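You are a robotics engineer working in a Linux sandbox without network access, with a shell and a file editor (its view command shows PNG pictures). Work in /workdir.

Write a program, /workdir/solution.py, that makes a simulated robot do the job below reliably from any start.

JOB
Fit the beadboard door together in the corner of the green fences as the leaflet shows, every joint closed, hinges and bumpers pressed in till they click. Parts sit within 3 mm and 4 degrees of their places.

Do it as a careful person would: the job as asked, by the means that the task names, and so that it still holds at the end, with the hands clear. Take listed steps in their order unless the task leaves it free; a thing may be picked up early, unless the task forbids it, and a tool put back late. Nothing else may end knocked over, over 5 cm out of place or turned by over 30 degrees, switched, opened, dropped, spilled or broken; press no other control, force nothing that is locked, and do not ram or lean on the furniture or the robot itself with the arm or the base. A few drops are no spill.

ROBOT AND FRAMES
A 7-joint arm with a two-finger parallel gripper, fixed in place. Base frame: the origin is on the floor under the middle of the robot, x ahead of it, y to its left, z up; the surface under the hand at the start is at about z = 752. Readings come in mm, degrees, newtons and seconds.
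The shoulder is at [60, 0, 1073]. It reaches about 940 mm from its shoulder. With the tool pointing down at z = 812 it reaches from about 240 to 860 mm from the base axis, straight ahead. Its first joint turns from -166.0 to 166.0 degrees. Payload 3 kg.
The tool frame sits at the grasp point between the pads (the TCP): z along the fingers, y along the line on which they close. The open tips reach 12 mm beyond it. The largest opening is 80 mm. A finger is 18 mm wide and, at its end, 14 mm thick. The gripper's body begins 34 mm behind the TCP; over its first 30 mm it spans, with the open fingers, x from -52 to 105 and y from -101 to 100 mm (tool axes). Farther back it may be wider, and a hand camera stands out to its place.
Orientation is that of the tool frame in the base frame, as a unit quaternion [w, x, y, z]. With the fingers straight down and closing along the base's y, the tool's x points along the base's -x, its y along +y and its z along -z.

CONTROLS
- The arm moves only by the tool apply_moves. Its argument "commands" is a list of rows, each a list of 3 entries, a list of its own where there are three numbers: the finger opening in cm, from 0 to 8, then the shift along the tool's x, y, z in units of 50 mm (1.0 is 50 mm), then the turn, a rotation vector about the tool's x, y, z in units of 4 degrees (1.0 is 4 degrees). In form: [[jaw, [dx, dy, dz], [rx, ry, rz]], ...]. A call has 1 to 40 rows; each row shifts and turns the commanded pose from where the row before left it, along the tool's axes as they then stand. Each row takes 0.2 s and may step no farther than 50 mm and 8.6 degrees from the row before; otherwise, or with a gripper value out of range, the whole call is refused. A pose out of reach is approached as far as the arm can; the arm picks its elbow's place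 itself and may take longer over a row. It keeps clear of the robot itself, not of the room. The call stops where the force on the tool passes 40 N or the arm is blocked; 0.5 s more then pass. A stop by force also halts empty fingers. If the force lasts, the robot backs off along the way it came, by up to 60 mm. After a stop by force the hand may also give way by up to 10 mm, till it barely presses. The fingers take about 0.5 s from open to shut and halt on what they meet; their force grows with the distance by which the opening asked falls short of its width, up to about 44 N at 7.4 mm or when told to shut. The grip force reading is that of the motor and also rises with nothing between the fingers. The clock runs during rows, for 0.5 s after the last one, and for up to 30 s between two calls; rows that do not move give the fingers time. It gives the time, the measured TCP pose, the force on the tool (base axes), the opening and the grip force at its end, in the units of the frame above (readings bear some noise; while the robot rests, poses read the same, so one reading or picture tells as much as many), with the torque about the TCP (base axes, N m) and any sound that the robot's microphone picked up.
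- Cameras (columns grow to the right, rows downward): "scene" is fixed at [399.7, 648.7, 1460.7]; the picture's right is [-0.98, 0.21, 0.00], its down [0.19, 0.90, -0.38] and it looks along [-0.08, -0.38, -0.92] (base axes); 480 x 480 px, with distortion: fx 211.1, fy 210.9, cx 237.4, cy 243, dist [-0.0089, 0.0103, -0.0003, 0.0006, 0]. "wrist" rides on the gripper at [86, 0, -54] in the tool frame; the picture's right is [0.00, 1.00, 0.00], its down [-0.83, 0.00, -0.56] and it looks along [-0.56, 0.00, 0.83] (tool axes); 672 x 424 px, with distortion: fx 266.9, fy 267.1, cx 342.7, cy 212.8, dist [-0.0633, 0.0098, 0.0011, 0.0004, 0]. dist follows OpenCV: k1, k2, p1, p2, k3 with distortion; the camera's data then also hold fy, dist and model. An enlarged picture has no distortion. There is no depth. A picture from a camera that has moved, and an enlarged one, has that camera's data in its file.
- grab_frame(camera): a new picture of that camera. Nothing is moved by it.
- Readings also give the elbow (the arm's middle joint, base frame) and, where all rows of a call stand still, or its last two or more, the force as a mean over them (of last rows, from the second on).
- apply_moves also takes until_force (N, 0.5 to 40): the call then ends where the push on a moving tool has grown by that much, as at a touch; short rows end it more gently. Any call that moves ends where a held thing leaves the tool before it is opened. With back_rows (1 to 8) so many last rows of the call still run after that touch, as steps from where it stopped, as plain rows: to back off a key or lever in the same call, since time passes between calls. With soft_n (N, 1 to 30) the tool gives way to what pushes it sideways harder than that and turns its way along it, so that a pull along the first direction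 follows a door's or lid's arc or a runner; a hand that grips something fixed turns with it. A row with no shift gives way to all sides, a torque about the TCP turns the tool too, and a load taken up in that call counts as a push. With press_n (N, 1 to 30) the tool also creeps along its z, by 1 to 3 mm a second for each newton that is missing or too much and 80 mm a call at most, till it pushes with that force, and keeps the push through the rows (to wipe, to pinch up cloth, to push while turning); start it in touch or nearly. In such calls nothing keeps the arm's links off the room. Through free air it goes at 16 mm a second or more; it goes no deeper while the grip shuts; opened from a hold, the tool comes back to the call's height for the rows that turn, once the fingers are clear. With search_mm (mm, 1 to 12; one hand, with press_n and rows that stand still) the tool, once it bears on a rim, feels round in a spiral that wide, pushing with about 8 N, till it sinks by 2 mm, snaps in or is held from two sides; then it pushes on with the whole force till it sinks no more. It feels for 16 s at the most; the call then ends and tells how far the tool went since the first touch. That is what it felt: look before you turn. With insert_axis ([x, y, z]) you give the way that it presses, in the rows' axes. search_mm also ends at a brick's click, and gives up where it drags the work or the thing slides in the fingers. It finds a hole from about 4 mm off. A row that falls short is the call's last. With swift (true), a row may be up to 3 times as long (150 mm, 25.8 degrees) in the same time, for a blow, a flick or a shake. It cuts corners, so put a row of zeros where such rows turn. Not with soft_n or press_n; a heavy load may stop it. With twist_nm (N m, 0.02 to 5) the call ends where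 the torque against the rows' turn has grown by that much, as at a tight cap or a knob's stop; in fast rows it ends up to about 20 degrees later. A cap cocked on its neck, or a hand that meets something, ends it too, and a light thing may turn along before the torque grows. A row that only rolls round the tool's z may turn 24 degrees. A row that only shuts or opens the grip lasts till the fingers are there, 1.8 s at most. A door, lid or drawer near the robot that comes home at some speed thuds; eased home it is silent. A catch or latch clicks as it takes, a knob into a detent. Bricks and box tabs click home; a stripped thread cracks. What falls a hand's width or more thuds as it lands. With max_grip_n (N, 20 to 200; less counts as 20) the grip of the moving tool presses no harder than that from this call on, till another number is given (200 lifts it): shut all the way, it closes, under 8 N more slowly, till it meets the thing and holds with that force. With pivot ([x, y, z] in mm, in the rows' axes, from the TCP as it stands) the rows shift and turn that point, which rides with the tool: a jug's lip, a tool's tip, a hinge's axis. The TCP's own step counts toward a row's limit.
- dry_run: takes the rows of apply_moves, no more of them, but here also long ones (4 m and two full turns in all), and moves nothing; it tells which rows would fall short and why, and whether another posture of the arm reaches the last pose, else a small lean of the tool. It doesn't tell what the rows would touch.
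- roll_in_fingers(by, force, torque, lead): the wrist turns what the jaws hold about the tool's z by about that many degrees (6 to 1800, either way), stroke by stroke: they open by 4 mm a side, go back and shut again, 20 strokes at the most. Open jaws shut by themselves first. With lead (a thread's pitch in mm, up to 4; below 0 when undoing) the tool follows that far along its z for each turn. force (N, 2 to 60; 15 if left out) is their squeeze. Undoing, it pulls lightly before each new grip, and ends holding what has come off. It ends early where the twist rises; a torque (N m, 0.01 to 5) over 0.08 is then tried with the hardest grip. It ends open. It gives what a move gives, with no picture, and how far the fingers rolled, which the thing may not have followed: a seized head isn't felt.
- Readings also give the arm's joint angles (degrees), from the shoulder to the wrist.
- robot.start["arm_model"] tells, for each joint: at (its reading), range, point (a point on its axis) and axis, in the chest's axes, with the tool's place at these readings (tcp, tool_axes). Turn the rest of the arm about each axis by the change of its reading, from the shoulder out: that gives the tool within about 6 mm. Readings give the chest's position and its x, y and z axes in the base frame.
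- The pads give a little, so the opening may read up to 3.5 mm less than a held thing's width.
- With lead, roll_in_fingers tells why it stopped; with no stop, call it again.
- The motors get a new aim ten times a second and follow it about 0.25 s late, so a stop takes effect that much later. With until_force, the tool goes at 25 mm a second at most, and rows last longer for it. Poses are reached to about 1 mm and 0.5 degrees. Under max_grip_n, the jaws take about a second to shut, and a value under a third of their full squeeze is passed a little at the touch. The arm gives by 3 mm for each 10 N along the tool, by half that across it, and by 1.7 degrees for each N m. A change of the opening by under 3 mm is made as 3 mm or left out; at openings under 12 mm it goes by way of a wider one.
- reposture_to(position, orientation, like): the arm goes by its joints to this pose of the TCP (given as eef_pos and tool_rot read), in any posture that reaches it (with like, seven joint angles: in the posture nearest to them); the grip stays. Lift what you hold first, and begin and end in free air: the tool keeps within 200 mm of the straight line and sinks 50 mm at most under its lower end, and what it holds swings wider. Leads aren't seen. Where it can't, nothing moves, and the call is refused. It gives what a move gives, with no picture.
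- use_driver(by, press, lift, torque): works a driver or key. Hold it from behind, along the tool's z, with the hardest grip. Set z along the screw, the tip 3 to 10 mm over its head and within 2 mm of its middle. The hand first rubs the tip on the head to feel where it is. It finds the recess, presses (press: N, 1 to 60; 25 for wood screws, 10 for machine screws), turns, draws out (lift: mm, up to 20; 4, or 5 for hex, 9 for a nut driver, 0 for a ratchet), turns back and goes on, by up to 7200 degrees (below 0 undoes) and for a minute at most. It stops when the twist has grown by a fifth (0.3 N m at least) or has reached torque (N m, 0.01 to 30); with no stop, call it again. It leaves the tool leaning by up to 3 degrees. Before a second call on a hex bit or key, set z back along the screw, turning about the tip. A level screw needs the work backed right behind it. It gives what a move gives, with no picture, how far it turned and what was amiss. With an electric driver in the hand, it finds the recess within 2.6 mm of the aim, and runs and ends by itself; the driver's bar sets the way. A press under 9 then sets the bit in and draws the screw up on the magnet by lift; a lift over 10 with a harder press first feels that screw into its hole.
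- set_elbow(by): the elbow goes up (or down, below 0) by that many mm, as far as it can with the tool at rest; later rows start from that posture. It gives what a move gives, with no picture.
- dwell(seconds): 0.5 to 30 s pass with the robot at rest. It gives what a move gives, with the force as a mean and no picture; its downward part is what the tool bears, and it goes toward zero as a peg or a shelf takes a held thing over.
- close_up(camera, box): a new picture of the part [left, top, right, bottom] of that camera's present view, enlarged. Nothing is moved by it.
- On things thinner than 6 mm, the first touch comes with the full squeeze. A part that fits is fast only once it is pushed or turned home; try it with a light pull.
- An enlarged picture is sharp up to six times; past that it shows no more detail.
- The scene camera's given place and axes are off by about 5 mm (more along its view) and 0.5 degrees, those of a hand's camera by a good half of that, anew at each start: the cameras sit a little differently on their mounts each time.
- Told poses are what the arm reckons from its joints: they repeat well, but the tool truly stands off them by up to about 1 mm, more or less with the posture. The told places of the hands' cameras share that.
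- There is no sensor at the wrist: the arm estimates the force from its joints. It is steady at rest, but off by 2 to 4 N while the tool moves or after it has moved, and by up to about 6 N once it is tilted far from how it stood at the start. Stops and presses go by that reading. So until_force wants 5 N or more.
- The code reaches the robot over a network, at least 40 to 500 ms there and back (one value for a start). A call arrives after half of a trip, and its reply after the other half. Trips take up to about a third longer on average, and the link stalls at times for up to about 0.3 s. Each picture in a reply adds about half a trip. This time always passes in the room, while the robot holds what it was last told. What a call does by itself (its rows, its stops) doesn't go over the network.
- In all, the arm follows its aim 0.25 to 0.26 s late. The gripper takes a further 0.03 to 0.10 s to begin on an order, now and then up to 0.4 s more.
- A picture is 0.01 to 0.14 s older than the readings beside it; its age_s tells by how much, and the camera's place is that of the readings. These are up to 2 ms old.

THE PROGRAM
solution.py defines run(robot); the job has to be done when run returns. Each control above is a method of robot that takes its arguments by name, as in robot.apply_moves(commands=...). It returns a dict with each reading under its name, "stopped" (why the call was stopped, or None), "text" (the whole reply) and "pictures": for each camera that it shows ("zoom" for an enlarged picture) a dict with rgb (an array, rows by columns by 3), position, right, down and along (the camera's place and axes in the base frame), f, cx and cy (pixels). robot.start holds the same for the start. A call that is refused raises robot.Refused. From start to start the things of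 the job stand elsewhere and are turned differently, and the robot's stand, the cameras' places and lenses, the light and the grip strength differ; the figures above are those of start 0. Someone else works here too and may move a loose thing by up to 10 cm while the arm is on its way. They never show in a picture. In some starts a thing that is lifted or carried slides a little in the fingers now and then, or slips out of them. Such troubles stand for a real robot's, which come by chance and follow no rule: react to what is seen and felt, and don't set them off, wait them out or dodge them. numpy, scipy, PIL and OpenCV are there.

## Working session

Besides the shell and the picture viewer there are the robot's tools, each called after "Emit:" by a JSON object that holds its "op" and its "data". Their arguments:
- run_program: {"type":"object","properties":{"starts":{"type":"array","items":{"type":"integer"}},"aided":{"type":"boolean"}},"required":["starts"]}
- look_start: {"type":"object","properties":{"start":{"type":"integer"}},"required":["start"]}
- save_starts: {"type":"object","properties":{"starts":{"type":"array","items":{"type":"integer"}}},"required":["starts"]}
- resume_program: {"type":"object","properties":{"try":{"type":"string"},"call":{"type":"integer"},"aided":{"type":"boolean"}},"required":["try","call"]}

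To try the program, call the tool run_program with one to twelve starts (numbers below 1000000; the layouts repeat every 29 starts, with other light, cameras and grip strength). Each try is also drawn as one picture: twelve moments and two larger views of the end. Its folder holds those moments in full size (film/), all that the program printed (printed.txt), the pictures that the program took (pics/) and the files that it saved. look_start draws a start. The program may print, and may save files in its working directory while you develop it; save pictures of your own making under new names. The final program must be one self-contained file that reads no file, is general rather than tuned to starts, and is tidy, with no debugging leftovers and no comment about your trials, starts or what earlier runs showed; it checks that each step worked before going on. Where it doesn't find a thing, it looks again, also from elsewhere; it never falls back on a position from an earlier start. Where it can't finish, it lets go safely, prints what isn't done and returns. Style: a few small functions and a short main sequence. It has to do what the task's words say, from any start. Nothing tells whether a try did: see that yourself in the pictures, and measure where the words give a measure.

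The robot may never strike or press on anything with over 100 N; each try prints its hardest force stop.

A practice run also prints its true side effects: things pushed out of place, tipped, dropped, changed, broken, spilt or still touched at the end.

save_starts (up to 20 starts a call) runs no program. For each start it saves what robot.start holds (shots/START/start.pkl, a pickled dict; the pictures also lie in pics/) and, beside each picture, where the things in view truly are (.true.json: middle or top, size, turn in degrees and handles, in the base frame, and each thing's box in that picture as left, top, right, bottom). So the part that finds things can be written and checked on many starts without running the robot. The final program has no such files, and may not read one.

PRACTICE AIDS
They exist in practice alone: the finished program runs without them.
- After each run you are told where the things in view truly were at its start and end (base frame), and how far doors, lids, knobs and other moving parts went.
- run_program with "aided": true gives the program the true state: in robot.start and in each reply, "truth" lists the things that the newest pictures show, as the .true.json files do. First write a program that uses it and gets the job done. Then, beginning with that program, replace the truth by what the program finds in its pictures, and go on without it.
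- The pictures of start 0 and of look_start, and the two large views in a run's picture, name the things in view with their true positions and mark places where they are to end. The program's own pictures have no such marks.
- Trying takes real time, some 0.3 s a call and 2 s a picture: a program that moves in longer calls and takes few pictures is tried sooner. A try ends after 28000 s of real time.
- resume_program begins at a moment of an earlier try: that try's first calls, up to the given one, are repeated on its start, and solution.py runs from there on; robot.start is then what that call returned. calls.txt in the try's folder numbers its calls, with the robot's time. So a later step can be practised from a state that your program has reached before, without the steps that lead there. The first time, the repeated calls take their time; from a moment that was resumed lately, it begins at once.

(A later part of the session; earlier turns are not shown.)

```bash
cd /workdir; ls; wc -l src/*.py; cat build.sh; cat src/core.py
```

```text
build.sh
pics
runs
shots
solution.py
src
start0
tmp
  178 src/bench.py
  387 src/core.py
  283 src/hands.py
  205 src/job.py
  326 src/vision.py
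 1379 total
#!/bin/bash
# build.sh [extra files...]
cd /workdir
{ cat src/core.py; printf '\n\n'; cat src/vision.py src/bench.py; for f in src/hands.py src/job.py; do [ -f $f ] && cat $f; done; for f in "$@"; do cat $f; done; } > solution.py
python3 -m pyflakes solution.py 2>/dev/null | head; python3 -c "import ast;ast.parse(open('solution.py').read())"; wc -l solution.py
import collections
import contextlib
import functools
import itertools

import cv2
import numpy as np
from scipy import ndimage, optimize
from scipy.spatial import ConvexHull
from scipy.spatial.transform import Rotation

# The bench frame has its origin on the table under the inner corner of the fences. X runs along the
# fence of the first rail, the door lies toward -Y, and Z is up. Lengths are in mm, angles in degrees.
TABLE_GUESS = 740.0
BOARD_Z, STRIP_Z, FENCE_Z, SCREW_Z, DOOR_Z = 12.0, 18.5, 21.0, 21.7, 31.0
BOARD = (-24, 324, -290, 24)
FENCES = [(-24, 324, 0, 24), (-24, 0, -290, 0)]
STRIPS = [(60, 218, -102, -86), (60, 218, -186, -170)]
SCREWS = np.array([(-12, 12), (150.2, 12), (309.6, 12), (-12, -130.4), (-12, -269.9)])
JIG_MIDDLE = np.array([150.0, -133.0, BOARD_Z])
SHOULDER = np.array([60.0, 0.0, 1073.0])
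CAMERA_MOUNT = np.array([86.0, 0.0, -54.0])
ARM_LENGTH, WRIST_BACK, WRIST_SIDE = 712.0, 207.0, 88.0
TIP, FINGER_HALF = 12.4, 9.3
OPEN = 80.0


class Trouble(Exception):
    """A step that did not work."""


# ---------------------------------------------------------------- geometry

def turn(axis, degrees):
    return Rotation.from_euler(axis, degrees, degrees=True).as_matrix()


def wrap(degrees, period=360.0):
    return (degrees + period / 2) % period - period / 2


def unit(degrees):
    return np.array([np.cos(np.radians(degrees)), np.sin(np.radians(degrees)), 0.0])


def bearing(vector):
    return np.degrees(np.arctan2(vector[1], vector[0]))


def up(height):
    return np.array([0.0, 0.0, height])


class Frame:
    """A rigid placement: axes R at the point p."""

    def __init__(self, p=(0, 0, 0), R=np.eye(3)):
        self.p, self.R = np.array(p, float), np.array(R, float)

    @staticmethod
    def flat(x, y, z, yaw):
        return Frame((x, y, z), turn("z", yaw))

    def __call__(self, points):
        return np.asarray(points, float) @ self.R.T + self.p

    def __matmul__(self, other):
        return Frame(self(other.p), self.R @ other.R)

    def inverse(self):
        return Frame(-self.p @ self.R, self.R.T)

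    def shifted(self, by):
        return Frame(self.p + by, self.R)

    def at(self, z):
        return Frame((*self.p[:2], z), self.R)

    def nudged(self, shift, rotation):
        """Shifted and turned (a rotation vector) about its own origin, in the outer axes."""
        return Frame(self.p + shift, Rotation.from_rotvec(rotation, degrees=True).as_matrix() @ self.R)

    def toward(self, other, share):
        rotation = Rotation.from_matrix(other.R @ self.R.T).as_rotvec(True)
        return self.nudged(share * (other.p - self.p), share * rotation)

    @property
    def yaw(self):
        return bearing(self.R[:, 0])


FLIP = np.diag([-1.0, 1.0, -1.0])


def tool_pose(p, heading, lean=0.0, roll=0.0):
    """The hand camera looks toward the heading; with a lean above 0 the wrist tips that way too."""
    return Frame(p, turn("ZYX", [heading, lean, roll]) @ FLIP)


def tool_angles(pose):
    return Rotation.from_matrix(pose.R @ FLIP).as_euler("ZYX", degrees=True)


def camera_pose(target, heading, distance, lean, slant):
    """A tool pose whose camera sees the target at that distance, the ray slanted from the vertical."""
    pose = tool_pose((0, 0, 0), heading, lean)
    ray = unit(heading) * np.sin(np.radians(slant)) - up(np.cos(np.radians(slant)))
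    return pose.shifted(target - distance * ray - pose(CAMERA_MOUNT))


# ---------------------------------------------------------------- pictures

class View:
    """A picture with its camera placed in the bench frame."""

    def __init__(self, picture, bench=Frame(), mount=Frame()):
        self.rgb = picture["rgb"].astype(np.float32)
        self.told = Frame(picture["position"], np.c_[picture["right"], picture["down"], picture["along"]])
        self.focal = np.array([picture["f"], picture.get("fy", picture["f"])])
        self.centre = np.array([picture["cx"], picture["cy"]])
        self.dist = np.array(picture.get("dist", np.zeros(5)))
        self.place(bench, mount)

    def place(self, bench, mount):
        self.camera = bench.inverse() @ self.told @ mount

    def project(self, points):
        local = (np.asarray(points, float) - self.camera.p) @ self.camera.R
        depth = np.maximum(local[..., 2], 1e-3)
        x, y = local[..., 0] / depth, local[..., 1] / depth
        r2 = np.minimum(x * x + y * y, 4.0)
        k1, k2, p1, p2, k3 = self.dist
        k = 1 + r2 * (k1 + r2 * (k2 + r2 * k3))
        bent = [x * k + 2 * p1 * x * y + p2 * (r2 + 2 * x * x), y * k + p1 * (r2 + 2 * y * y) + 2 * p2 * x * y]
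        return np.clip(np.stack(bent, -1) * self.focal + self.centre, -2e4, 2e4)

    def sample(self, image, pixels, outside=0.0):
        pixels = pixels.astype(np.float32)
        return cv2.remap(image, pixels[..., 0], pixels[..., 1], cv2.INTER_LINEAR, borderValue=(outside,) * 4)


class Plan:
    """A level grid on which pictures are laid out as seen from above."""

    def __init__(self, area, pitch):
        self.pitch, self.corner = pitch, np.array([area[0], area[2]], float)
        self.x, self.y = np.meshgrid(np.arange(area[0], area[1], pitch), np.arange(area[2], area[3], pitch))

    def points(self, z):
        return np.stack([self.x, self.y, np.full(self.x.shape, float(z))], -1)

    def draw(self, view, image, z, outside=0.0):
        return view.sample(image, view.project(self.points(z)), outside)

    def place_of(self, column, row):
        return self.corner + np.array([column, row]) * self.pitch


def inside(x, y, boxes):
    return np.any([(x >= a) & (x <= b) & (y >= c) & (y <= d) for a, b, c, d in boxes], axis=0)


def greenness(rgb):
    return np.clip((rgb[..., 1] - np.maximum(rgb[..., 0], rgb[..., 2])) / (rgb[..., 1] + 8) / 0.15, 0, 1)


# ---------------------------------------------------------------- the arm

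class Arm:
    """Moves the tool in the bench frame and keeps track of the commanded pose."""

    def __init__(self, robot):
        self.robot, self.reading = robot, robot.start
        self.bench, self.mount = Frame(), Frame()
        self.aim_in_base, self.jaw = self.pose, OPEN
        self.heard, self.view = "", None

    @property
    def pose(self):
        w, x, y, z = self.reading["tool_rot"]
        return self.bench.inverse() @ Frame(self.reading["eef_pos"], Rotation.from_quat([x, y, z, w]).as_matrix())

    @property
    def aim(self):
        return self.bench.inverse() @ self.aim_in_base

    @property
    def width(self):
        return self.reading["gripper_width"]

    @property
    def force(self):
        return np.array(self.reading["contact_force"]) @ self.bench.R

    @property
    def shoulder(self):
        return self.bench.inverse()(SHOULDER)

    def outward(self, point):
        return bearing(point - self.shoulder)

    def radius(self, point):
        return np.linalg.norm((point - self.shoulder)[:2])

    def wrist_state(self, pose):
        """Bearing and radius from the shoulder, height, and the tool's angles within the wrist's range."""
        heading, lean, roll = tool_angles(pose)
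        outward = wrap(self.outward(pose.p) + self.bench.yaw) - self.bench.yaw
        return np.array([outward, self.radius(pose.p), pose.p[2], wrap(heading - outward - 45) + 45, lean, roll])

    def between(self, a, b, step, turn_step=8.0):
        """Poses from a to b: on a line if they are close, else round the shoulder and within the wrist's range."""
        start, end = self.wrist_state(a), self.wrist_state(b)
        change, length = end - start, np.linalg.norm(b.p - a.p)
        swings = abs(change[0]) > 100
        if swings:
            length = np.linalg.norm([np.radians(change[0]) * max(start[1], end[1]), change[1], change[2]])
        angle = np.hypot(abs(change[0] + change[3]) + abs(change[5]), change[4])
        count = int(max(1, np.ceil(length / step), np.ceil(angle / turn_step)))
        poses = []
        for t in np.arange(1, count + 1) / count:
            outward, radius, z, heading, lean, roll = start + t * change
            swing = self.shoulder * (1, 1, 0) + radius * unit(outward) + up(z)
            poses.append(tool_pose(swing if swings else a.p + t * (b.p - a.p), outward + heading, lean, roll))
        return poses

    def rows(self, poses):
        steps = [a.inverse() @ b for a, b in zip([self.aim] + poses, poses)]
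        return [[self.jaw / 10, (s.p / 50).tolist(), (Rotation.from_matrix(s.R).as_rotvec(True) / 4).tolist()]
                for s in steps]

    def path(self, goals, step, turn_step=8.0):
        return [p for a, b in zip([self.aim] + goals, goals) for p in self.between(a, b, step, turn_step)]

    def within_reach(self, pose):
        """A quick test by the arm's length and the wrist's range."""
        span = self.shoulder - pose((0, 0, -WRIST_BACK))
        along = span @ pose.R[:, 2]
        stretch = np.hypot(along, np.sqrt(span @ span - along ** 2) - WRIST_SIDE)
        return stretch < ARM_LENGTH and abs(self.wrist_state(pose)[3] - 45) < 162

    def can_follow(self, *goals):
        poses = self.path(list(goals), 400, 60)
        return "would fall short" not in self.robot.dry_run(commands=self.rows(poses))

    def move(self, *goals, jaw=None, step=45.0, rest=0, **options):
        """Goes through the goals, and tells why it stopped early, if it did."""
        self.jaw = self.jaw if jaw is None else float(np.clip(jaw, 0, OPEN))
        poses = self.path(list(goals), step)
        poses += [poses[-1] if poses else self.aim] * rest
        for first in range(0, len(poses), 40):
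            part = poses[first:first + 40]
            self.reading = self.robot.apply_moves(commands=self.rows(part), **options)
            self.heard += self.reading["text"]
            self.aim_in_base = self.bench @ part[-1]
            free, miss = np.linalg.norm(self.force) < 8, np.linalg.norm(self.pose.p - self.aim.p)
            if self.reading["stopped"] or (free and miss > 6):
                self.aim_in_base = self.bench @ self.pose
                return self.reading["stopped"] or "the pose was not reached"
        if np.linalg.norm(self.force) < 4:
            self.aim_in_base = self.bench @ self.aim.toward(self.pose, 0.3)
        return None

    def rise(self, height):
        self.move(self.aim.shifted(up(height)), rest=2)

    def straighten(self):
        """Brings the elbow back on top, from where it drifts as the arm swings. The hand must be in free air."""
        if abs(self.reading["joint angles"][2]) > 35:
            outward, _, _, heading, _, _ = self.wrist_state(self.pose)
            like = [outward + self.bench.yaw, 0, 0, 120, 0, 60, -heading]
            with contextlib.suppress(self.robot.Refused):
                self.reading = self.robot.reposture_to(position=self.reading["eef_pos"],
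                                                       orientation=self.reading["tool_rot"], like=like)
                self.aim_in_base = self.bench @ self.pose

    def picture(self):
        self.view = View(self.robot.grab_frame(camera="wrist")["pictures"]["wrist"], self.bench, self.mount)
        return self.view

    def enlarge(self, points):
        """A close-up of these points, which the last picture must show from the present pose."""
        pixels, size = self.view.project(points), np.array(self.view.rgb.shape[1::-1])
        half = size / 2 * np.clip((np.ptp(pixels, axis=0) / size).max(), 1 / 6, 1)
        middle = np.clip((pixels.min(0) + pixels.max(0)) / 2, half, size - half)
        reply = self.robot.close_up(camera="wrist", box=[*(middle - half), *(middle + half)])
        return View(reply["pictures"]["zoom"], self.bench, self.mount)


# ---------------------------------------------------------------- the jig and the camera's mount

# (target's X and Y, heading from outward, distance, lean, slant)
JIG_VIEWS = [(150, -133, -80, 320, 20, 4), (150, -133, 0, 400, 25, 2), (150, -133, 0, 300, -5, 24),
             (150, -133, 90, 330, 25, 0), (390, -133, 135, 400, 24, 2), (150, -133, 170, 350, 10, 12),
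             (-90, -133, 90, 400, 24, 2), (150, -133, 45, 300, 34, -10), (-12, -200, 170, 150, 5, 17),
             (-12, -200, 90, 150, 20, 12), (-12, -200, 0, 150, 10, 25), (-12, -200, -90, 150, 20, 12)]


def match_jig(view):
    """The score and the rough frame of the best match of the jig's green pattern in a picture."""
    plan = Plan((-500, 1200, -1000, 1000), 6)
    green = plan.draw(view, greenness(view.rgb), TABLE_GUESS + 18)
    offsets = Plan((-240, 241, -240, 241), 6).points(0)
    best = (-1.0, None)
    for yaw in range(-180, 180, 3):
        x, y, _ = np.moveaxis(offsets @ turn("z", yaw) + JIG_MIDDLE, -1, 0)
        painted = inside(x, y, FENCES + STRIPS)
        bare = inside(x, y, [BOARD]) & ~painted
        kernel = (painted / painted.sum() - bare / bare.sum()).astype(np.float32)
        _, score, _, cell = cv2.minMaxLoc(cv2.filter2D(green, -1, kernel, borderType=cv2.BORDER_CONSTANT))
        if score > best[0]:
            middle = Frame.flat(*plan.place_of(*cell), TABLE_GUESS, yaw)
            best = (score, middle @ Frame(-JIG_MIDDLE * (1, 1, 0)))
    return best


def find_screws(view):
    """(index, pixel) of the fence screws: small spots with green all round."""
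    plan = Plan((-80, 380, -340, 80), 0.5)
    rgb = plan.draw(view, view.rgb, SCREW_Z)
    tint = (rgb[..., 1] - (rgb[..., 0] + rgb[..., 2]) / 2) / (rgb.mean(-1) + 10)
    green = greenness(rgb) > 0.8
    if not green.any():
        return []
    _, _, stats, centres = cv2.connectedComponentsWithStats((tint < np.median(tint[green]) / 2).astype(np.uint8))
    found = []
    for (_, _, w, h, area), centre in zip(stats, centres):
        place = plan.place_of(*centre)
        index = np.linalg.norm(SCREWS - place, axis=1).argmin()
        if 80 < area < 350 and max(w, h) < 26 and np.linalg.norm(SCREWS[index] - place) < 40:
            found.append((index, view.project([*place, SCREW_Z])))
    return found


def calibrate(arm, views):
    """Solves the jig's frame and the camera's true place on the hand from the screws in several views."""
    sightings = [(view, find_screws(view)) for view in views]
    sightings = [(view, seen) for view, seen in sightings if seen]
    if sum(len(seen) for _, seen in sightings) < 14:
        return False

    def frames(x):
        return arm.bench @ Frame.flat(*x[:4]), Frame().nudged(x[4:7], x[7:])

    def misfit(x):
        errors = [x[4:7] / 20, x[7:] / 2]
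        for view, seen in sightings:
            view.place(*frames(x))
            errors += [view.project([*SCREWS[index], SCREW_Z]) - pixel for index, pixel in seen]
        return np.concatenate(errors)

    fit = optimize.least_squares(misfit, np.zeros(10), loss="soft_l1", f_scale=0.4)
    if np.median(np.abs(fit.fun)) > 0.5:
        return False
    arm.bench, arm.mount = frames(fit.x)
    for view in views:
        view.place(arm.bench, arm.mount)
    return True


def find_jig(arm):
    """Sets a rough bench frame, from the first pictures or else from a look round."""
    views = [View(picture) for picture in arm.robot.start["pictures"].values()]
    arm.move(arm.aim.at(max(arm.aim.p[2], TABLE_GUESS + 310)))
    for way in (0, 45, 90, -45, -90, 0):
        score, frame = max(map(match_jig, views), key=lambda match: match[0])
        if score > 0.3:
            arm.bench = frame
            return
        arm.move(tool_pose(SHOULDER + 480 * unit(way) + up(60), way + 90, 20), rest=2)
        views = [arm.picture()]
    raise Trouble("the green fences are not in sight")


def measure_jig(arm):
    """Calibrates on the jig, and returns the colour of its white board."""
    views = []
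    for x, y, heading, distance, lean, slant in JIG_VIEWS * 2:
        target = np.array([x, y, FENCE_Z])
        arm.move(camera_pose(target, arm.outward(JIG_MIDDLE) + heading, distance, lean, slant), rest=2)
        views.append(arm.picture())
        if distance >= 300:
            arm.straighten()
        if len(views) >= len(JIG_VIEWS) and calibrate(arm, views):
            board = np.array(spots(range(20, 300, 20), (-50, -135, -230), BOARD_Z))[None]
            return np.median([view.sample(view.rgb, view.project(board))[0] for view in views[:4]], axis=(0, 1))
    raise Trouble("the fences are not seen well enough")
```

```bash
cd /workdir; cat src/vision.py
```

```text
# ---------------------------------------------------------------- shapes

def block(x0, x1, y0, y1, z0, z1):
    return np.array(list(itertools.product((x0, x1), (y0, y1), (z0, z1))), float)


def rod(x, y, *rings):
    """The corners of a round body along z, given as (radius, z) rings."""
    return np.array([(x, y, z) + radius * unit(angle) for radius, z in rings for angle in range(0, 360, 15)])


def ring(x, y, z, radius):
    points = rod(x, y, (radius, z + 0.05))
    return np.vstack([points, points[:1]])


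class Solid:
    """A convex body."""

    def __init__(self, corners):
        self.corners, self.hull = corners, ConvexHull(corners)
        self.planes = self.hull.equations[np.unique(self.hull.equations.round(4), axis=0, return_index=True)[1]]

    def gap(self, points):
        """How far the points lie outside (below 0: inside)."""
        return (points @ self.planes[:, :3].T + self.planes[:, 3]).max(-1)

    def hides(self, points, eye):
        height = points @ self.planes[:, :3].T + self.planes[:, 3] + 0.03
        rate = (eye - points) @ self.planes[:, :3].T
        crossing = -height / np.where(np.abs(rate) < 1e-9, 1e-9, rate)
        return np.where(rate < 0, crossing, 0).max(1).clip(0) < np.where(rate >= 0, crossing, 1).min(1).clip(max=1)

    def edges(self):
        """(start, end, one face's normal, the other's) for each edge."""
        normals = self.hull.equations[:, :3]
        for face, (corners, others) in enumerate(zip(self.hull.simplices, self.hull.neighbors)):
            for k, other in enumerate(others):
                if other > face and normals[face] @ normals[other] < 0.9999:
                    yield (*self.corners[np.delete(corners, k)], normals[face], normals[other])


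class Shape:
    """What a thing looks like: convex bodies, lines drawn on them, and spots that show its colour."""

    def __init__(self, name, bodies, lines=(), colour=None, spots=((0, 0, 0),), pitch=6.0, period=360):
        self.name, self.colour, self.spots, self.pitch, self.period = name, colour, np.array(spots), pitch, period
        self.solids = [Solid(body) for body in bodies]
        edges = [edge for solid in self.solids for edge in solid.edges()]
        edges += [(a, b, up(1), up(-1)) for line in lines for a, b in zip(line, line[1:])]
        samples = []
        for a, b, one, other in edges:
            length = np.linalg.norm(b - a)
            count = max(1, round(length / pitch))
            samples += [(a + (b - a) * (k + 0.5) / count, (b - a) / length, one, other, [length / count] * 3)
                        for k in range(count)]
        samples = np.array(samples)
        buried = sum((solid.gap(samples[:, 0]) < 0.01 for solid in self.solids), np.zeros(len(samples))) > 1
        self.points, self.tangents, self.one, self.other, lengths = np.moveaxis(samples[~buried], 1, 0)
        self.lengths = lengths[:, 0]
        self.corners = np.vstack(list(bodies) + list(lines))
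        grid = np.array(list(itertools.product(*np.linspace(self.corners.min(0), self.corners.max(0), 12).T)))
        self.core = grid[self.gap(grid) < -1]
        self.size = np.linalg.norm(self.corners[:, :2], axis=1).max()
        self.probes = self.points[::max(1, len(self.points) // 250)]

    def gap(self, points):
        return np.min([np.full(points.shape[:-1], 1e3)] + [solid.gap(points) for solid in self.solids], axis=0)

    def outline(self, frame, eye):
        """Points, tangents and lengths of the edges that show from the eye."""
        eye = frame.inverse()(eye)
        rays = eye - self.points
        shown = np.flatnonzero((rays * self.one).sum(1) * (rays * self.other).sum(1) < 0)
        for solid in self.solids:
            shown = shown[~solid.hides(self.points[shown], eye)]
        return frame(self.points[shown]), self.tangents[shown] @ frame.R.T, self.lengths[shown]


def spots(xs, ys, z):
    return list(itertools.product(xs, ys, [z]))


def stile(name, holes):
    return Shape(name, [block(-27, 27, -130, 130, 0, 19)], [ring(x, y, 19, radius) for x, y, radius in holes],
                 "brown", spots((-21, 21), range(-120, 121, 30), 19), 2.5)


def hinge(name, frame, colour_spots):
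    """The bodies are given upright, with the origin where the cup meets the door's face."""
    bodies = [rod(0, 0, (17.3, -11.5), (17.3, 0)), rod(0, 0, (19, 0), (19, 2)), block(-2.5, 14.5, -31, 31, 0, 2),
              block(-10, 8, -7, 7, 2, 19.5), block(-16.3, -2, -8.5, 8.5, 16, 69.5)]
    bodies += [rod(6, y, (3, -10), (4, -8.5), (4, 0)) for y in (-24, 24)]
    dots = [Frame((-1.2, 0, z), turn("y", 90))(ring(0, 0, 0, 3.75)) for z in (33.8, 55.7)]
    return Shape(name, [frame(body) for body in bodies], [frame(dot) for dot in dots], "grey", frame(colour_spots), 1.5)


def bumper(name, frame, colour_spots):
    """The bodies are given upright, with the origin in the middle of the head."""
    bodies = [rod(0, 0, (6, -3.7), (6.5, -3.3), (6.5, 3.3), (5.2, 4.8)), rod(0, 0, (1.5, -11.5), (2.4, -10.3), (2.4, -3.7))]
    return Shape(name, [frame(body) for body in bodies], [], "black", frame(colour_spots), 0.8)


# A hinge or a bumper lies with its tail, the end that will be on top, along x.
HINGE_LYING = Frame((-25, 0, 18.3), turn("y", 92.4) @ turn("z", 180))
BUMPER_LYING = Frame((0, 0, 6.5), turn("y", 90) @ turn("z", 180))
HINGE_SPOTS = [(-2, 0, z) for z in range(22, 66, 6)] + [(8, 0, 10), (8, -24, 1), (8, 24, 1), (14, 0, -5)]
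BUMPER_SPOTS = [(0, y, z) for y in (-3.5, 0, 3.5) for z in (-1.5, 2)]
CUPS, BUMPER_HOLES = [(-4.5, 75), (-4.5, -75)], [(-13, 112), (-13, -112)]

HINGE_STILE = stile("hinge stile", [(x, y, 17.5) for x, y in CUPS]
                    + [(x + 6, y + side, 4.3) for x, y in CUPS for side in (-24, 24)])
CLOSING_STILE = stile("closing stile", [(x, y, 2.8) for x, y in BUMPER_HOLES])
RAIL = Shape("rail", [block(-27, 27, -86, 86, 0, 19), block(-27, 17, -95, 95, 6.4, 12.6)], [],
             "brown", spots((-21, 21), range(-80, 81, 32), 19), 2.5)
SLAT = Shape("slat", [np.vstack([block(-21.3, 21.3, -75, 75, 0, 11.7), block(-20.4, 20.4, -75, 75, 0, 12.7)]),
                      block(-19.5, 19.5, -84.5, 84.5, 0, 6)], [], "white", spots((-15, 15), range(-66, 67, 33), 12.7), 2.5, 180)
FACE_DOWN = Frame(up(12.7), turn("y", 180))
HINGE = hinge("hinge", HINGE_LYING, HINGE_SPOTS)
BUMPER = bumper("bumper", BUMPER_LYING, BUMPER_SPOTS)
HOLDER = Shape("holder", [block(-20, 20, -45, 45, 0, 16)], [ring(0, y, 16, 2.8) for y in (-22, 22)],
               "wood", spots((-12, 12), (-36, 0, 36), 16), 2.5, 180)
SHEET = np.array([(-210, 25, 49), (-210, 0, 0), (210, 0, 0), (210, 25, 49)], float)
LEAFLET = Shape("leaflet", [], [SHEET], "white", spots(range(-200, 201, 20), [2.5], 5), 3.0)
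TENT = Shape("leaflet", [np.array([(x, y, z) for x in (-214, 214) for y, z in ((-6, 0), (135, 277), (199, 0))], float)])
JIG = Shape("jig", [block(*BOARD, 0, BOARD_Z)] + [block(*box, BOARD_Z, FENCE_Z) for box in FENCES]
            + [block(*box, BOARD_Z, STRIP_Z) for box in STRIPS])
PALM = Shape("palm", [block(-32, 32, -102, 102, -104, -34), block(-52, 0, -45, 45, -104, -44.6),
                      block(0, 105, -50, 50, -104, -49), rod(0, 0, (55, -270), (55, -104))], pitch=12.0)


@functools.lru_cache(None)
def fingers(opening, spare=0.0):
    """The two fingers, grown by the spare length."""
    x, y = FINGER_HALF + spare, opening / 2 - spare
    wrist_end = block(-x - 2, x + 2, y + 6, y + 33 + 2 * spare, -35, -34)
    knuckle = block(-x, x, y, y + 15 + 2 * spare, -7, -6)
    tip = block(-x, x, y, y + 13.8 + 2 * spare, TIP - 1, TIP + spare)
    bodies = [np.vstack([knuckle, end]) * (1, side, 1) for end in (tip, wrist_end) for side in (1, -1)]
    return Shape("fingers", bodies, pitch=3.0)


# ---------------------------------------------------------------- finding things in a picture

EDGE_RANGE = (0.01, 0.06)
ALL_WAYS = 0.3 * np.eye(6).reshape(6, 2, 3)
SLIDES = ALL_WAYS[[0, 1, 5]]


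class Thing:
    """A shape at a place, with how well a picture bore that out."""

    def __init__(self, shape, frame, score=0.0):
        self.shape, self.frame, self.score = shape, frame, score

    def gap(self, points):
        return self.shape.gap(self.frame.inverse()(points))

    @property
    def corners(self):
        return self.frame(self.shape.corners)

    @property
    def surroundings(self):
        return np.vstack([self.corners + 8 * unit(way) for way in range(0, 360, 90)])

    def clearance(self, other):
        mine, theirs = self.corners, other.corners
        apart = np.maximum(mine.min(0) - theirs.max(0), theirs.min(0) - mine.max(0)).max()
        return apart if apart > 20 else min(a.gap(b.frame(b.shape.probes)).min() for a, b in ((self, other), (other, self)))

    def hides(self, points, eye):
        back = self.frame.inverse()
        return np.any([solid.hides(back(points), back(eye)) for solid in self.shape.solids], axis=0)

    def overlaps(self, other):
        return any((a.gap(b.frame(b.shape.core)) < -1).sum() > 0.25 * len(b.shape.core)
                   for a, b in ((self, other), (other, self)))

    def rivals(self, other):
        """Whether the two cannot both be there, or are readings of the same thing at two heights."""
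        apart = np.linalg.norm((self.frame.p - other.frame.p)[:2])
        return ((self.shape is other.shape and apart < max(10, 0.3 * self.shape.size))
                or self.overlaps(other) or self.clearance(other) < -5)

    def moved(self, frame):
        return Thing(self.shape, frame, self.score)


def ramp(value, low, high):
    return np.clip((value - low) / (high - low), 0, 1)


class Sight:
    """The edges and colours of a view, apart from what the hand and other things hide."""

    def __init__(self, view, white, blockers):
        self.view, self.eye, self.blockers = view, view.camera.p, blockers
        red, green, blue = np.log(cv2.GaussianBlur(view.rgb, (0, 0), 0.8) / white + 0.06).transpose(2, 0, 1)
        self.tones = np.dstack([green, 2 * (red - green), 1.5 * (red - blue)])
        self.slopes = [cv2.Sobel(self.tones, -1, *axis) / 8 for axis in ((1, 0), (0, 1))]
        brown, pale = ramp(red - green, 0.2, 0.32), ramp(red - blue, 0.3, 0.18) * (1 - greenness(view.rgb / white * 200))
        light = np.log(cv2.medianBlur(view.rgb[..., 1].astype(np.uint8), 101) / white[1] + 0.06)
        self.colours = {"brown": brown, "white": pale * ramp(green - light, -0.7, -0.4), "grey": pale,
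                        "black": ramp(green, -0.45, -0.75) * ramp(red - blue, 0.35, 0.2),
                        "wood": (1 - brown) * (1 - pale)}

    def shows(self, points):
        pixels, flat = self.view.project(points), points.reshape(-1, 3)
        shown = ((pixels > 3) & (pixels < np.array(self.view.rgb.shape[1::-1]) - 4)).all(-1).ravel()
        for thing in self.blockers:
            shown[shown] = ~thing.hides(flat[shown], self.eye)
        return shown.reshape(points.shape[:-1])

    def edge_strength(self, pixels, normals):
        """How steeply the tones change across an edge with these normals, less how they change along it."""
        gx, gy = (self.view.sample(slope, pixels) for slope in self.slopes)
        nx, ny = normals[..., :1], normals[..., 1:]
        return np.maximum(np.linalg.norm(gx * nx + gy * ny, axis=-1) - np.linalg.norm(gy * nx - gx * ny, axis=-1), 0)

    def trace(self, shape, frame):
        """The outline's points that show, their pixels and normals, their lengths, and the share that shows."""
        points, tangents, lengths = shape.outline(frame, self.eye)
        shown = self.shows(points)
        pixels = self.view.project(points)
        along = self.view.project(points + 0.2 * tangents) - pixels
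        scale = np.linalg.norm(along, axis=1) + 1e-9
        weights = lengths * scale
        normals = along[:, ::-1] * (1, -1) / scale[:, None]
        return points[shown], pixels[shown], normals[shown], weights[shown], lengths[shown].sum() / lengths.sum()

    def score(self, shape, frame):
        """From 0 to 1: how much of the outline and of the colour is there."""
        points, pixels, normals, weights, share = self.trace(shape, frame)
        inner = frame(shape.spots)
        inner = inner[self.shows(inner)]
        if len(points) < 12 or not len(inner):
            return 0.0
        slack = max(0.6, 0.3 * self.magnification(frame.p))
        strength = self.edge_strength(pixels[:, None] + normals[:, None] * slack * np.c_[-1:2], normals[:, None]).max(1)
        colour = self.view.sample(self.colours[shape.colour], self.view.project(inner)[None]).mean()
        return np.average(ramp(strength, *EDGE_RANGE), weights=weights) * ramp(colour, 0, 0.7) * ramp(share, -0.2, 0.6)

    def magnification(self, point):
        return self.view.focal[0] / np.linalg.norm(point - self.eye)

    def pulls(self, shape, frame, span, moves):
        """For each point of the outline: how the moves shift it, where the picture's edge lies, and a weight."""
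        points, pixels, normals, weights, _ = self.trace(shape, frame)
        if len(points) < 12:
            return np.zeros((0, len(moves))), np.zeros(0), np.zeros(0)
        offsets = np.linspace(-span, span, 25)
        strength = self.edge_strength(pixels[:, None] + normals[:, None] * offsets[:, None], normals[:, None])
        merit = np.sqrt(strength) * (1 - 0.4 * (offsets / span) ** 2)
        strength *= np.abs(offsets - offsets[merit.argmax(1), None]) <= max(1.0, span / 12)
        found = np.average(np.broadcast_to(offsets, strength.shape), 1, strength ** 2 + 1e-12)
        shifts = [self.view.project(frame.nudged(*move)(frame.inverse()(points))) - pixels for move in moves]
        return (shifts * normals).sum(-1).T, found, weights / weights.mean() * ramp(strength.max(1), *EDGE_RANGE)

    def fit(self, shape, frame, doubt, moves=SLIDES, also=()):
        """Moves the shape, from up to `doubt` mm off, till its outline lies on the edges of this and other sights."""
        sights = [self, *also]
        for share in (1, 0.6, 0.35, 0.2, 0.1, 0.1):
            span = max(1.5, doubt * share * self.magnification(frame.p))
            rates, found, weights = map(np.concatenate, zip(*(s.pulls(shape, frame, span, moves) for s in sights)))
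            amounts = np.zeros(len(moves))
            for scale in np.geomspace(span, max(0.5, span / 4), 6):
                trusted = rates.T * weights / (1 + ((found - rates @ amounts) / scale) ** 2) ** 2
                amounts = np.linalg.solve(trusted @ rates + 0.02 * np.eye(len(moves)), trusted @ found)
            frame = frame.nudged(*np.tensordot(amounts, moves, 1))
        return Thing(shape, frame, np.mean([sight.score(shape, frame) for sight in sights]))

    def search(self, shape, middle, radius, yaws=None, rest=Frame()):
        """The things of this shape that lie within the radius of the middle and at its height, best first."""
        pitch, level = shape.pitch, middle[2] + rest(shape.spots)[:, 2].mean()
        cells, margin = int(radius / pitch), int((1.3 * shape.size + 10) / pitch)
        half = (cells + margin) * pitch
        plan = Plan((middle[0] - half, middle[0] + half + 0.1, middle[1] - half, middle[1] + half + 0.1), pitch)
        colour = plan.draw(self.view, self.colours[shape.colour], level)
        if cv2.blur(colour, (9, 9))[margin:-margin, margin:-margin].max() < 0.45:
            return []
        shown = self.shows(plan.points(level))
        colour = np.where(shown, colour, 0.3)
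        blur = max(0.01, 0.4 * pitch * self.magnification(middle))
        tones = plan.draw(self.view, cv2.GaussianBlur(self.tones, (0, 0), blur), level)
        gx, gy = (cv2.Sobel(tones, -1, *axis) / 8 for axis in ((1, 0), (0, 1)))
        across = [np.linalg.norm(gx * float(c) + gy * float(s), axis=-1) for c, s, _ in map(unit, np.arange(12) * 15)]
        edges = [np.where(shown, cv2.dilate(ramp(across[k] - across[k - 6], *EDGE_RANGE), np.ones((2, 2))), 0.3)
                 for k in range(12)]

        def cast(points):
            """Where the points seem to lie on the plan, in cells from its middle."""
            seen = self.eye + (points - self.eye) * ((self.eye[2] - level) / (self.eye[2] - points[:, 2]))[:, None]
            return (seen - middle)[:, :2] / pitch

        def gather(images, places):
            starts = (np.round(places).astype(int) + margin).clip(0, 2 * margin)
            return sum(image[y:y + 2 * cells + 1, x:x + 2 * cells + 1] for image, (x, y) in zip(images, starts)) / len(starts)

        yaws = np.arange(0, 360 if shape.size < 60 else 180, min(15, 140 * pitch / shape.size)) if yaws is None else yaws
        scores = []
        for yaw in yaws:
            frame = Frame.flat(*middle, yaw) @ rest
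            points, tangents, lengths = shape.outline(frame, self.eye)
            picks = np.searchsorted(np.cumsum(lengths), (np.arange(70) + 0.5) / 70 * lengths.sum())
            places = cast(points[picks])
            sides = np.round(bearing((cast(points[picks] + tangents[picks]) - places).T) / 15).astype(int) + 6
            scores.append(gather([edges[side % 12] for side in sides], places + 0.5)
                          * ramp(gather(itertools.repeat(colour), cast(frame(shape.spots))), 0, 0.7))
        best, turns = np.max(scores, 0), np.argmax(scores, 0)
        peaks = np.argwhere((best == ndimage.maximum_filter(best, 7)) & (best > 0.3))
        found = []
        for row, column in sorted(peaks, key=lambda cell: -best[tuple(cell)])[:5]:
            place = middle + np.array([column - cells, row - cells, 0]) * pitch
            found += [self.fit(shape, Frame.flat(*place, yaws[turns[row, column]] + flip) @ rest, 2.5 * pitch)
                      for flip in ([0, 180] if shape.colour == "brown" else [0])]
        return distinct(found)


def distinct(things):
    """The best-seen things that are no rivals."""
    kept = []
    for thing in sorted(things, key=lambda thing: -thing.score):
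        if thing.score > 0.3 and not any(map(thing.rivals, kept)):
            kept.append(thing)
    return kept
```

```bash
cd /workdir; cat src/bench.py
```

```text
# ---------------------------------------------------------------- what lies where, and the ways between

TABLE = (-470, 785, -332, 260)
WALL_X, LANE_X, LANE_Y = -499.0, (-330.0, 600.0), -130.0
LOOSE_SHAPES = (HINGE_STILE, CLOSING_STILE, RAIL, SLAT, HINGE, BUMPER, HOLDER)
LEAST_SCORE = collections.defaultdict(lambda: 0.7, {HINGE: 0.5, HOLDER: 0.6})
SURVEY = [(-330, -190), (-330, 60), (-90, 60), (-90, -190), (170, 70), (420, 60), (420, -190), (660, -190), (660, 60)]
OVER_JIG = [(60, -60), (240, -60), (240, -220), (60, -220)]
LEVELS = (0, 6, 12, 19, 25, 31)
HINGE_SLID = Frame((-18, 0, 0))  # how far a hinge may slide out of the fingers and still be held
# Ways to look at a place, the handiest first: (heading from outward, lean, slant).
OVERHEAD = [(90, 26, 0), (0, 26, 0), (135, 26, 0), (180, 26, 0), (0, 10, 20), (180, 34, -20), (0, 0, 30)]
ASIDE = [(90, 0, 30), (-90, 0, 30), (135, 0, 30), (0, 0, 35)]


def resting_poses(shape):
    """How a fallen thing of this shape may come to lie."""
    turns = [np.eye(3)]
    if shape is HINGE:
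        turns += [turn("y", 19) @ turn("x", roll) for roll in (90, 180, 270)] + [HINGE_LYING.R.T]
    if shape is BUMPER:
        turns += [turn("y", 90)]
    if shape is SLAT:
        turns += [FACE_DOWN.R]
    return [Frame(up(-(shape.corners @ R[2]).min()), R) for R in turns]


class Workbench:
    """The things on the table, as last seen."""

    def __init__(self, arm, white):
        self.arm, self.white = arm, white
        self.fixed, self.loose, self.built = [Thing(JIG, Frame())], [], []
        self.held = None

    def moving_parts(self, pose, opening, *load):
        hand = [Thing(PALM, pose), Thing(fingers(round(opening)), pose)]
        return hand + [thing.moved(pose @ thing.frame) for thing in load]

    def room(self, parts, ignore=None):
        """The least distance from these parts to the table and the things on it; none is left at the wall."""
        least_x, _, least_z = np.vstack([part.corners for part in parts]).min(0)
        others = [thing for thing in self.fixed + self.built + self.loose if thing is not ignore]
        return min([least_z] + [part.clearance(thing) for part in parts for thing in others]) if least_x > WALL_X else 0

    def fits(self, pose, opening, margin, ignore=None):
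        return self.arm.within_reach(pose) and self.room(self.moving_parts(pose, opening), ignore) > margin

    def routes(self, goal, margin):
        """Clear ways to the goal, the lowest first: straight across, or by the free lane over the jig."""
        arm, held = self.arm, self.held
        opening, load = (arm.width, [held]) if held else (max(arm.jaw, arm.width), [])
        if held and held.shape is HINGE:
            load.append(held.moved(held.frame @ HINGE_SLID))
        for rise in (0, 12, 25, 40, 55, 70, 90, 130, 200, 280):
            ends = [pose.at(max(pose.p[2], min(arm.aim.p[2], goal.p[2]) + rise)) for pose in (arm.aim, goal)]
            lane = [Frame((np.clip(end.p[0], *LANE_X), LANE_Y, end.p[2]), end.R) for end in ends]
            for route in (ends, [ends[0], *lane, ends[1]]):
                poses = [pose for a, b in zip(route, route[1:]) for pose in arm.between(a, b, 18)]
                if (all(map(arm.within_reach, poses))
                        and all(self.room(self.moving_parts(pose, opening, *load)) > margin for pose in poses)):
                    yield route + [goal]

    def travel(self, goal, then=()):
        """Goes to the goal clear of everything, if it can go on from there, and tells whether it arrived."""
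        arm = self.arm
        for margin in (11, 25, 40):
            routes = itertools.islice(self.routes(goal, margin), 4)
            route = next((route for route in routes if arm.can_follow(*route, *then)), None)
            if not route:
                return False
            stopped = arm.move(*route, step=30 if self.held else 45, rest=2)
            if self.held and arm.width < 5:
                return False
            if not stopped:
                return True
        return False

    def go_over(self, point, distance, ways=OVERHEAD):
        """Brings the camera to a view of the point, and tells whether it found one."""
        for heading, lean, slant in ways:
            pose = camera_pose(point, self.arm.outward(point) + heading, distance, lean, slant)
            if self.fits(pose, OPEN, 12) and self.travel(pose):
                if self.fits(pose, OPEN, 45):
                    self.arm.straighten()
                return True
        return False

    def look(self, focus=None):
        """What the hand camera sees; with a focus, a close-up of those points, which must follow a plain look."""
        view = self.arm.picture() if focus is None else self.arm.enlarge(focus)
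        return Sight(view, self.white, self.fixed[1:] + [Thing(fingers(round(self.arm.width), 1.5), self.arm.pose)])

    def find_leaflet(self):
        for x in (100, 250, -50):
            self.arm.move(camera_pose(np.array([x, -230.0, 0]), 90, 390, -5, 0), rest=2)
            sight = self.look()
            found = distinct([thing for middle in (-50.0, 150.0, 350.0)
                              for thing in sight.search(LEAFLET, np.array([middle, 170, 0]), 130, range(-30, 31, 2))])
            if found and found[0].score > 0.8:
                self.fixed.append(Thing(TENT, found[0].frame))
                return
        raise Trouble("the leaflet is not in sight, so the arm cannot keep clear of it")

    def confirm(self, thing):
        """The thing as a close-up shows it, its way round included."""
        sight = self.look(thing.surroundings)
        turns = range(0, 360, 30) if thing.shape is BUMPER else range(0, thing.shape.period, 180)
        fits = [sight.fit(thing.shape, thing.frame @ Frame.flat(0, 0, 0, yaw), 3) for yaw in turns]
        return max(fits, key=lambda fit: fit.score)

    def plausible(self, thing):
        return (inside(*thing.frame.p[:2], [TABLE]) and thing.corners[:, 2].min() > -5
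                and not any(map(thing.overlaps, self.fixed + self.built)))

    def keep(self, things):
        self.loose = distinct([thing for thing in things if thing.score > LEAST_SCORE[thing.shape]])

    def scan(self, middle, radius=140):
        """Looks at a square of the table from above, and renews what is known of it."""
        self.arm.jaw, middle = OPEN, middle * (1, 1, 0)
        if self.go_over(middle, 400):
            sight = self.look()
            known = [thing for thing in self.loose if np.abs(thing.frame.p - middle)[:2].max() < radius - 25]
            found = [sight.fit(thing.shape, thing.frame, 3) for thing in known]
            found += [thing for shape in LOOSE_SHAPES for thing in sight.search(shape, middle, radius)]
            found = [self.confirm(thing) for thing in distinct(filter(self.plausible, found)) if thing.score > 0.5]
            self.keep([thing for thing in self.loose if thing not in known] + found)

    def seek(self, shape, middle, radius=110):
        """Looks from two sides for a thing that has fallen, and so may lie askew or on top of others."""
        area, sights = middle * (1, 1, 0) + rod(0, 0, (radius + shape.size, 15)), []
        for ways in (OVERHEAD, ASIDE):
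            if self.go_over(area.mean(0), 320, ways):
                self.look()
                sights.append(self.look(area))
        guesses = [thing for sight in sights[:1] for level, rest in itertools.product(LEVELS, resting_poses(shape))
                   for thing in sight.search(shape, area.mean(0) + up(level - 15), radius, rest=rest)]
        level = [sights[0].fit(shape, thing.frame, 5, SLIDES, sights[1:]) for thing in guesses]
        for doubt in (12, 4):
            guesses = [sights[0].fit(shape, thing.frame, doubt, ALL_WAYS, sights[1:]) for thing in guesses]
        for thing in guesses + [thing for thing in level if thing.frame.R[2, 2] < -0.9]:
            thing.score *= 0.93  # lying askew or upside down has to fit clearly better
        self.keep(self.loose + list(filter(self.plausible, level + guesses)))

    def look_for(self, lost):
        """Looks round the place of a loose thing that is no longer there."""
        self.loose.remove(lost)
        self.scan(lost.frame.p)
        self.seek(lost.shape, lost.frame.p)

    def survey(self):
        for x, y in SURVEY:
            self.scan(np.array([x, y, 0.0]))

    def find(self, shape):
        """The loose things of this shape; while none is known, the jig and the table are searched anew."""
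        seek = functools.partial(self.seek, shape)
        searches = [(self.scan, (x + 50, y + 40)) for x, y in SURVEY] + [(seek, place) for place in OVER_JIG + SURVEY]
        for search, place in searches:
            things = [thing for thing in self.loose if thing.shape is shape]
            if things:
                return things
            search(np.array([*place, 0.0]), 140)
        raise Trouble(f"no {shape.name} is to be found")

    def still_there(self, thing, doubt=5):
        """Renews a loose thing's place from where the hand is. If it has gone, looks round for it."""
        sight = self.look()
        for moves in (SLIDES, ALL_WAYS):
            seen = sight.fit(thing.shape, thing.frame, doubt + 1, moves)
            if seen.score > LEAST_SCORE[thing.shape] - 0.05 and np.linalg.norm(seen.frame.p - thing.frame.p) < doubt:
                thing.frame, thing.score = seen.frame, max(thing.score, seen.score)
                return True
        self.look_for(thing)
        return False
```

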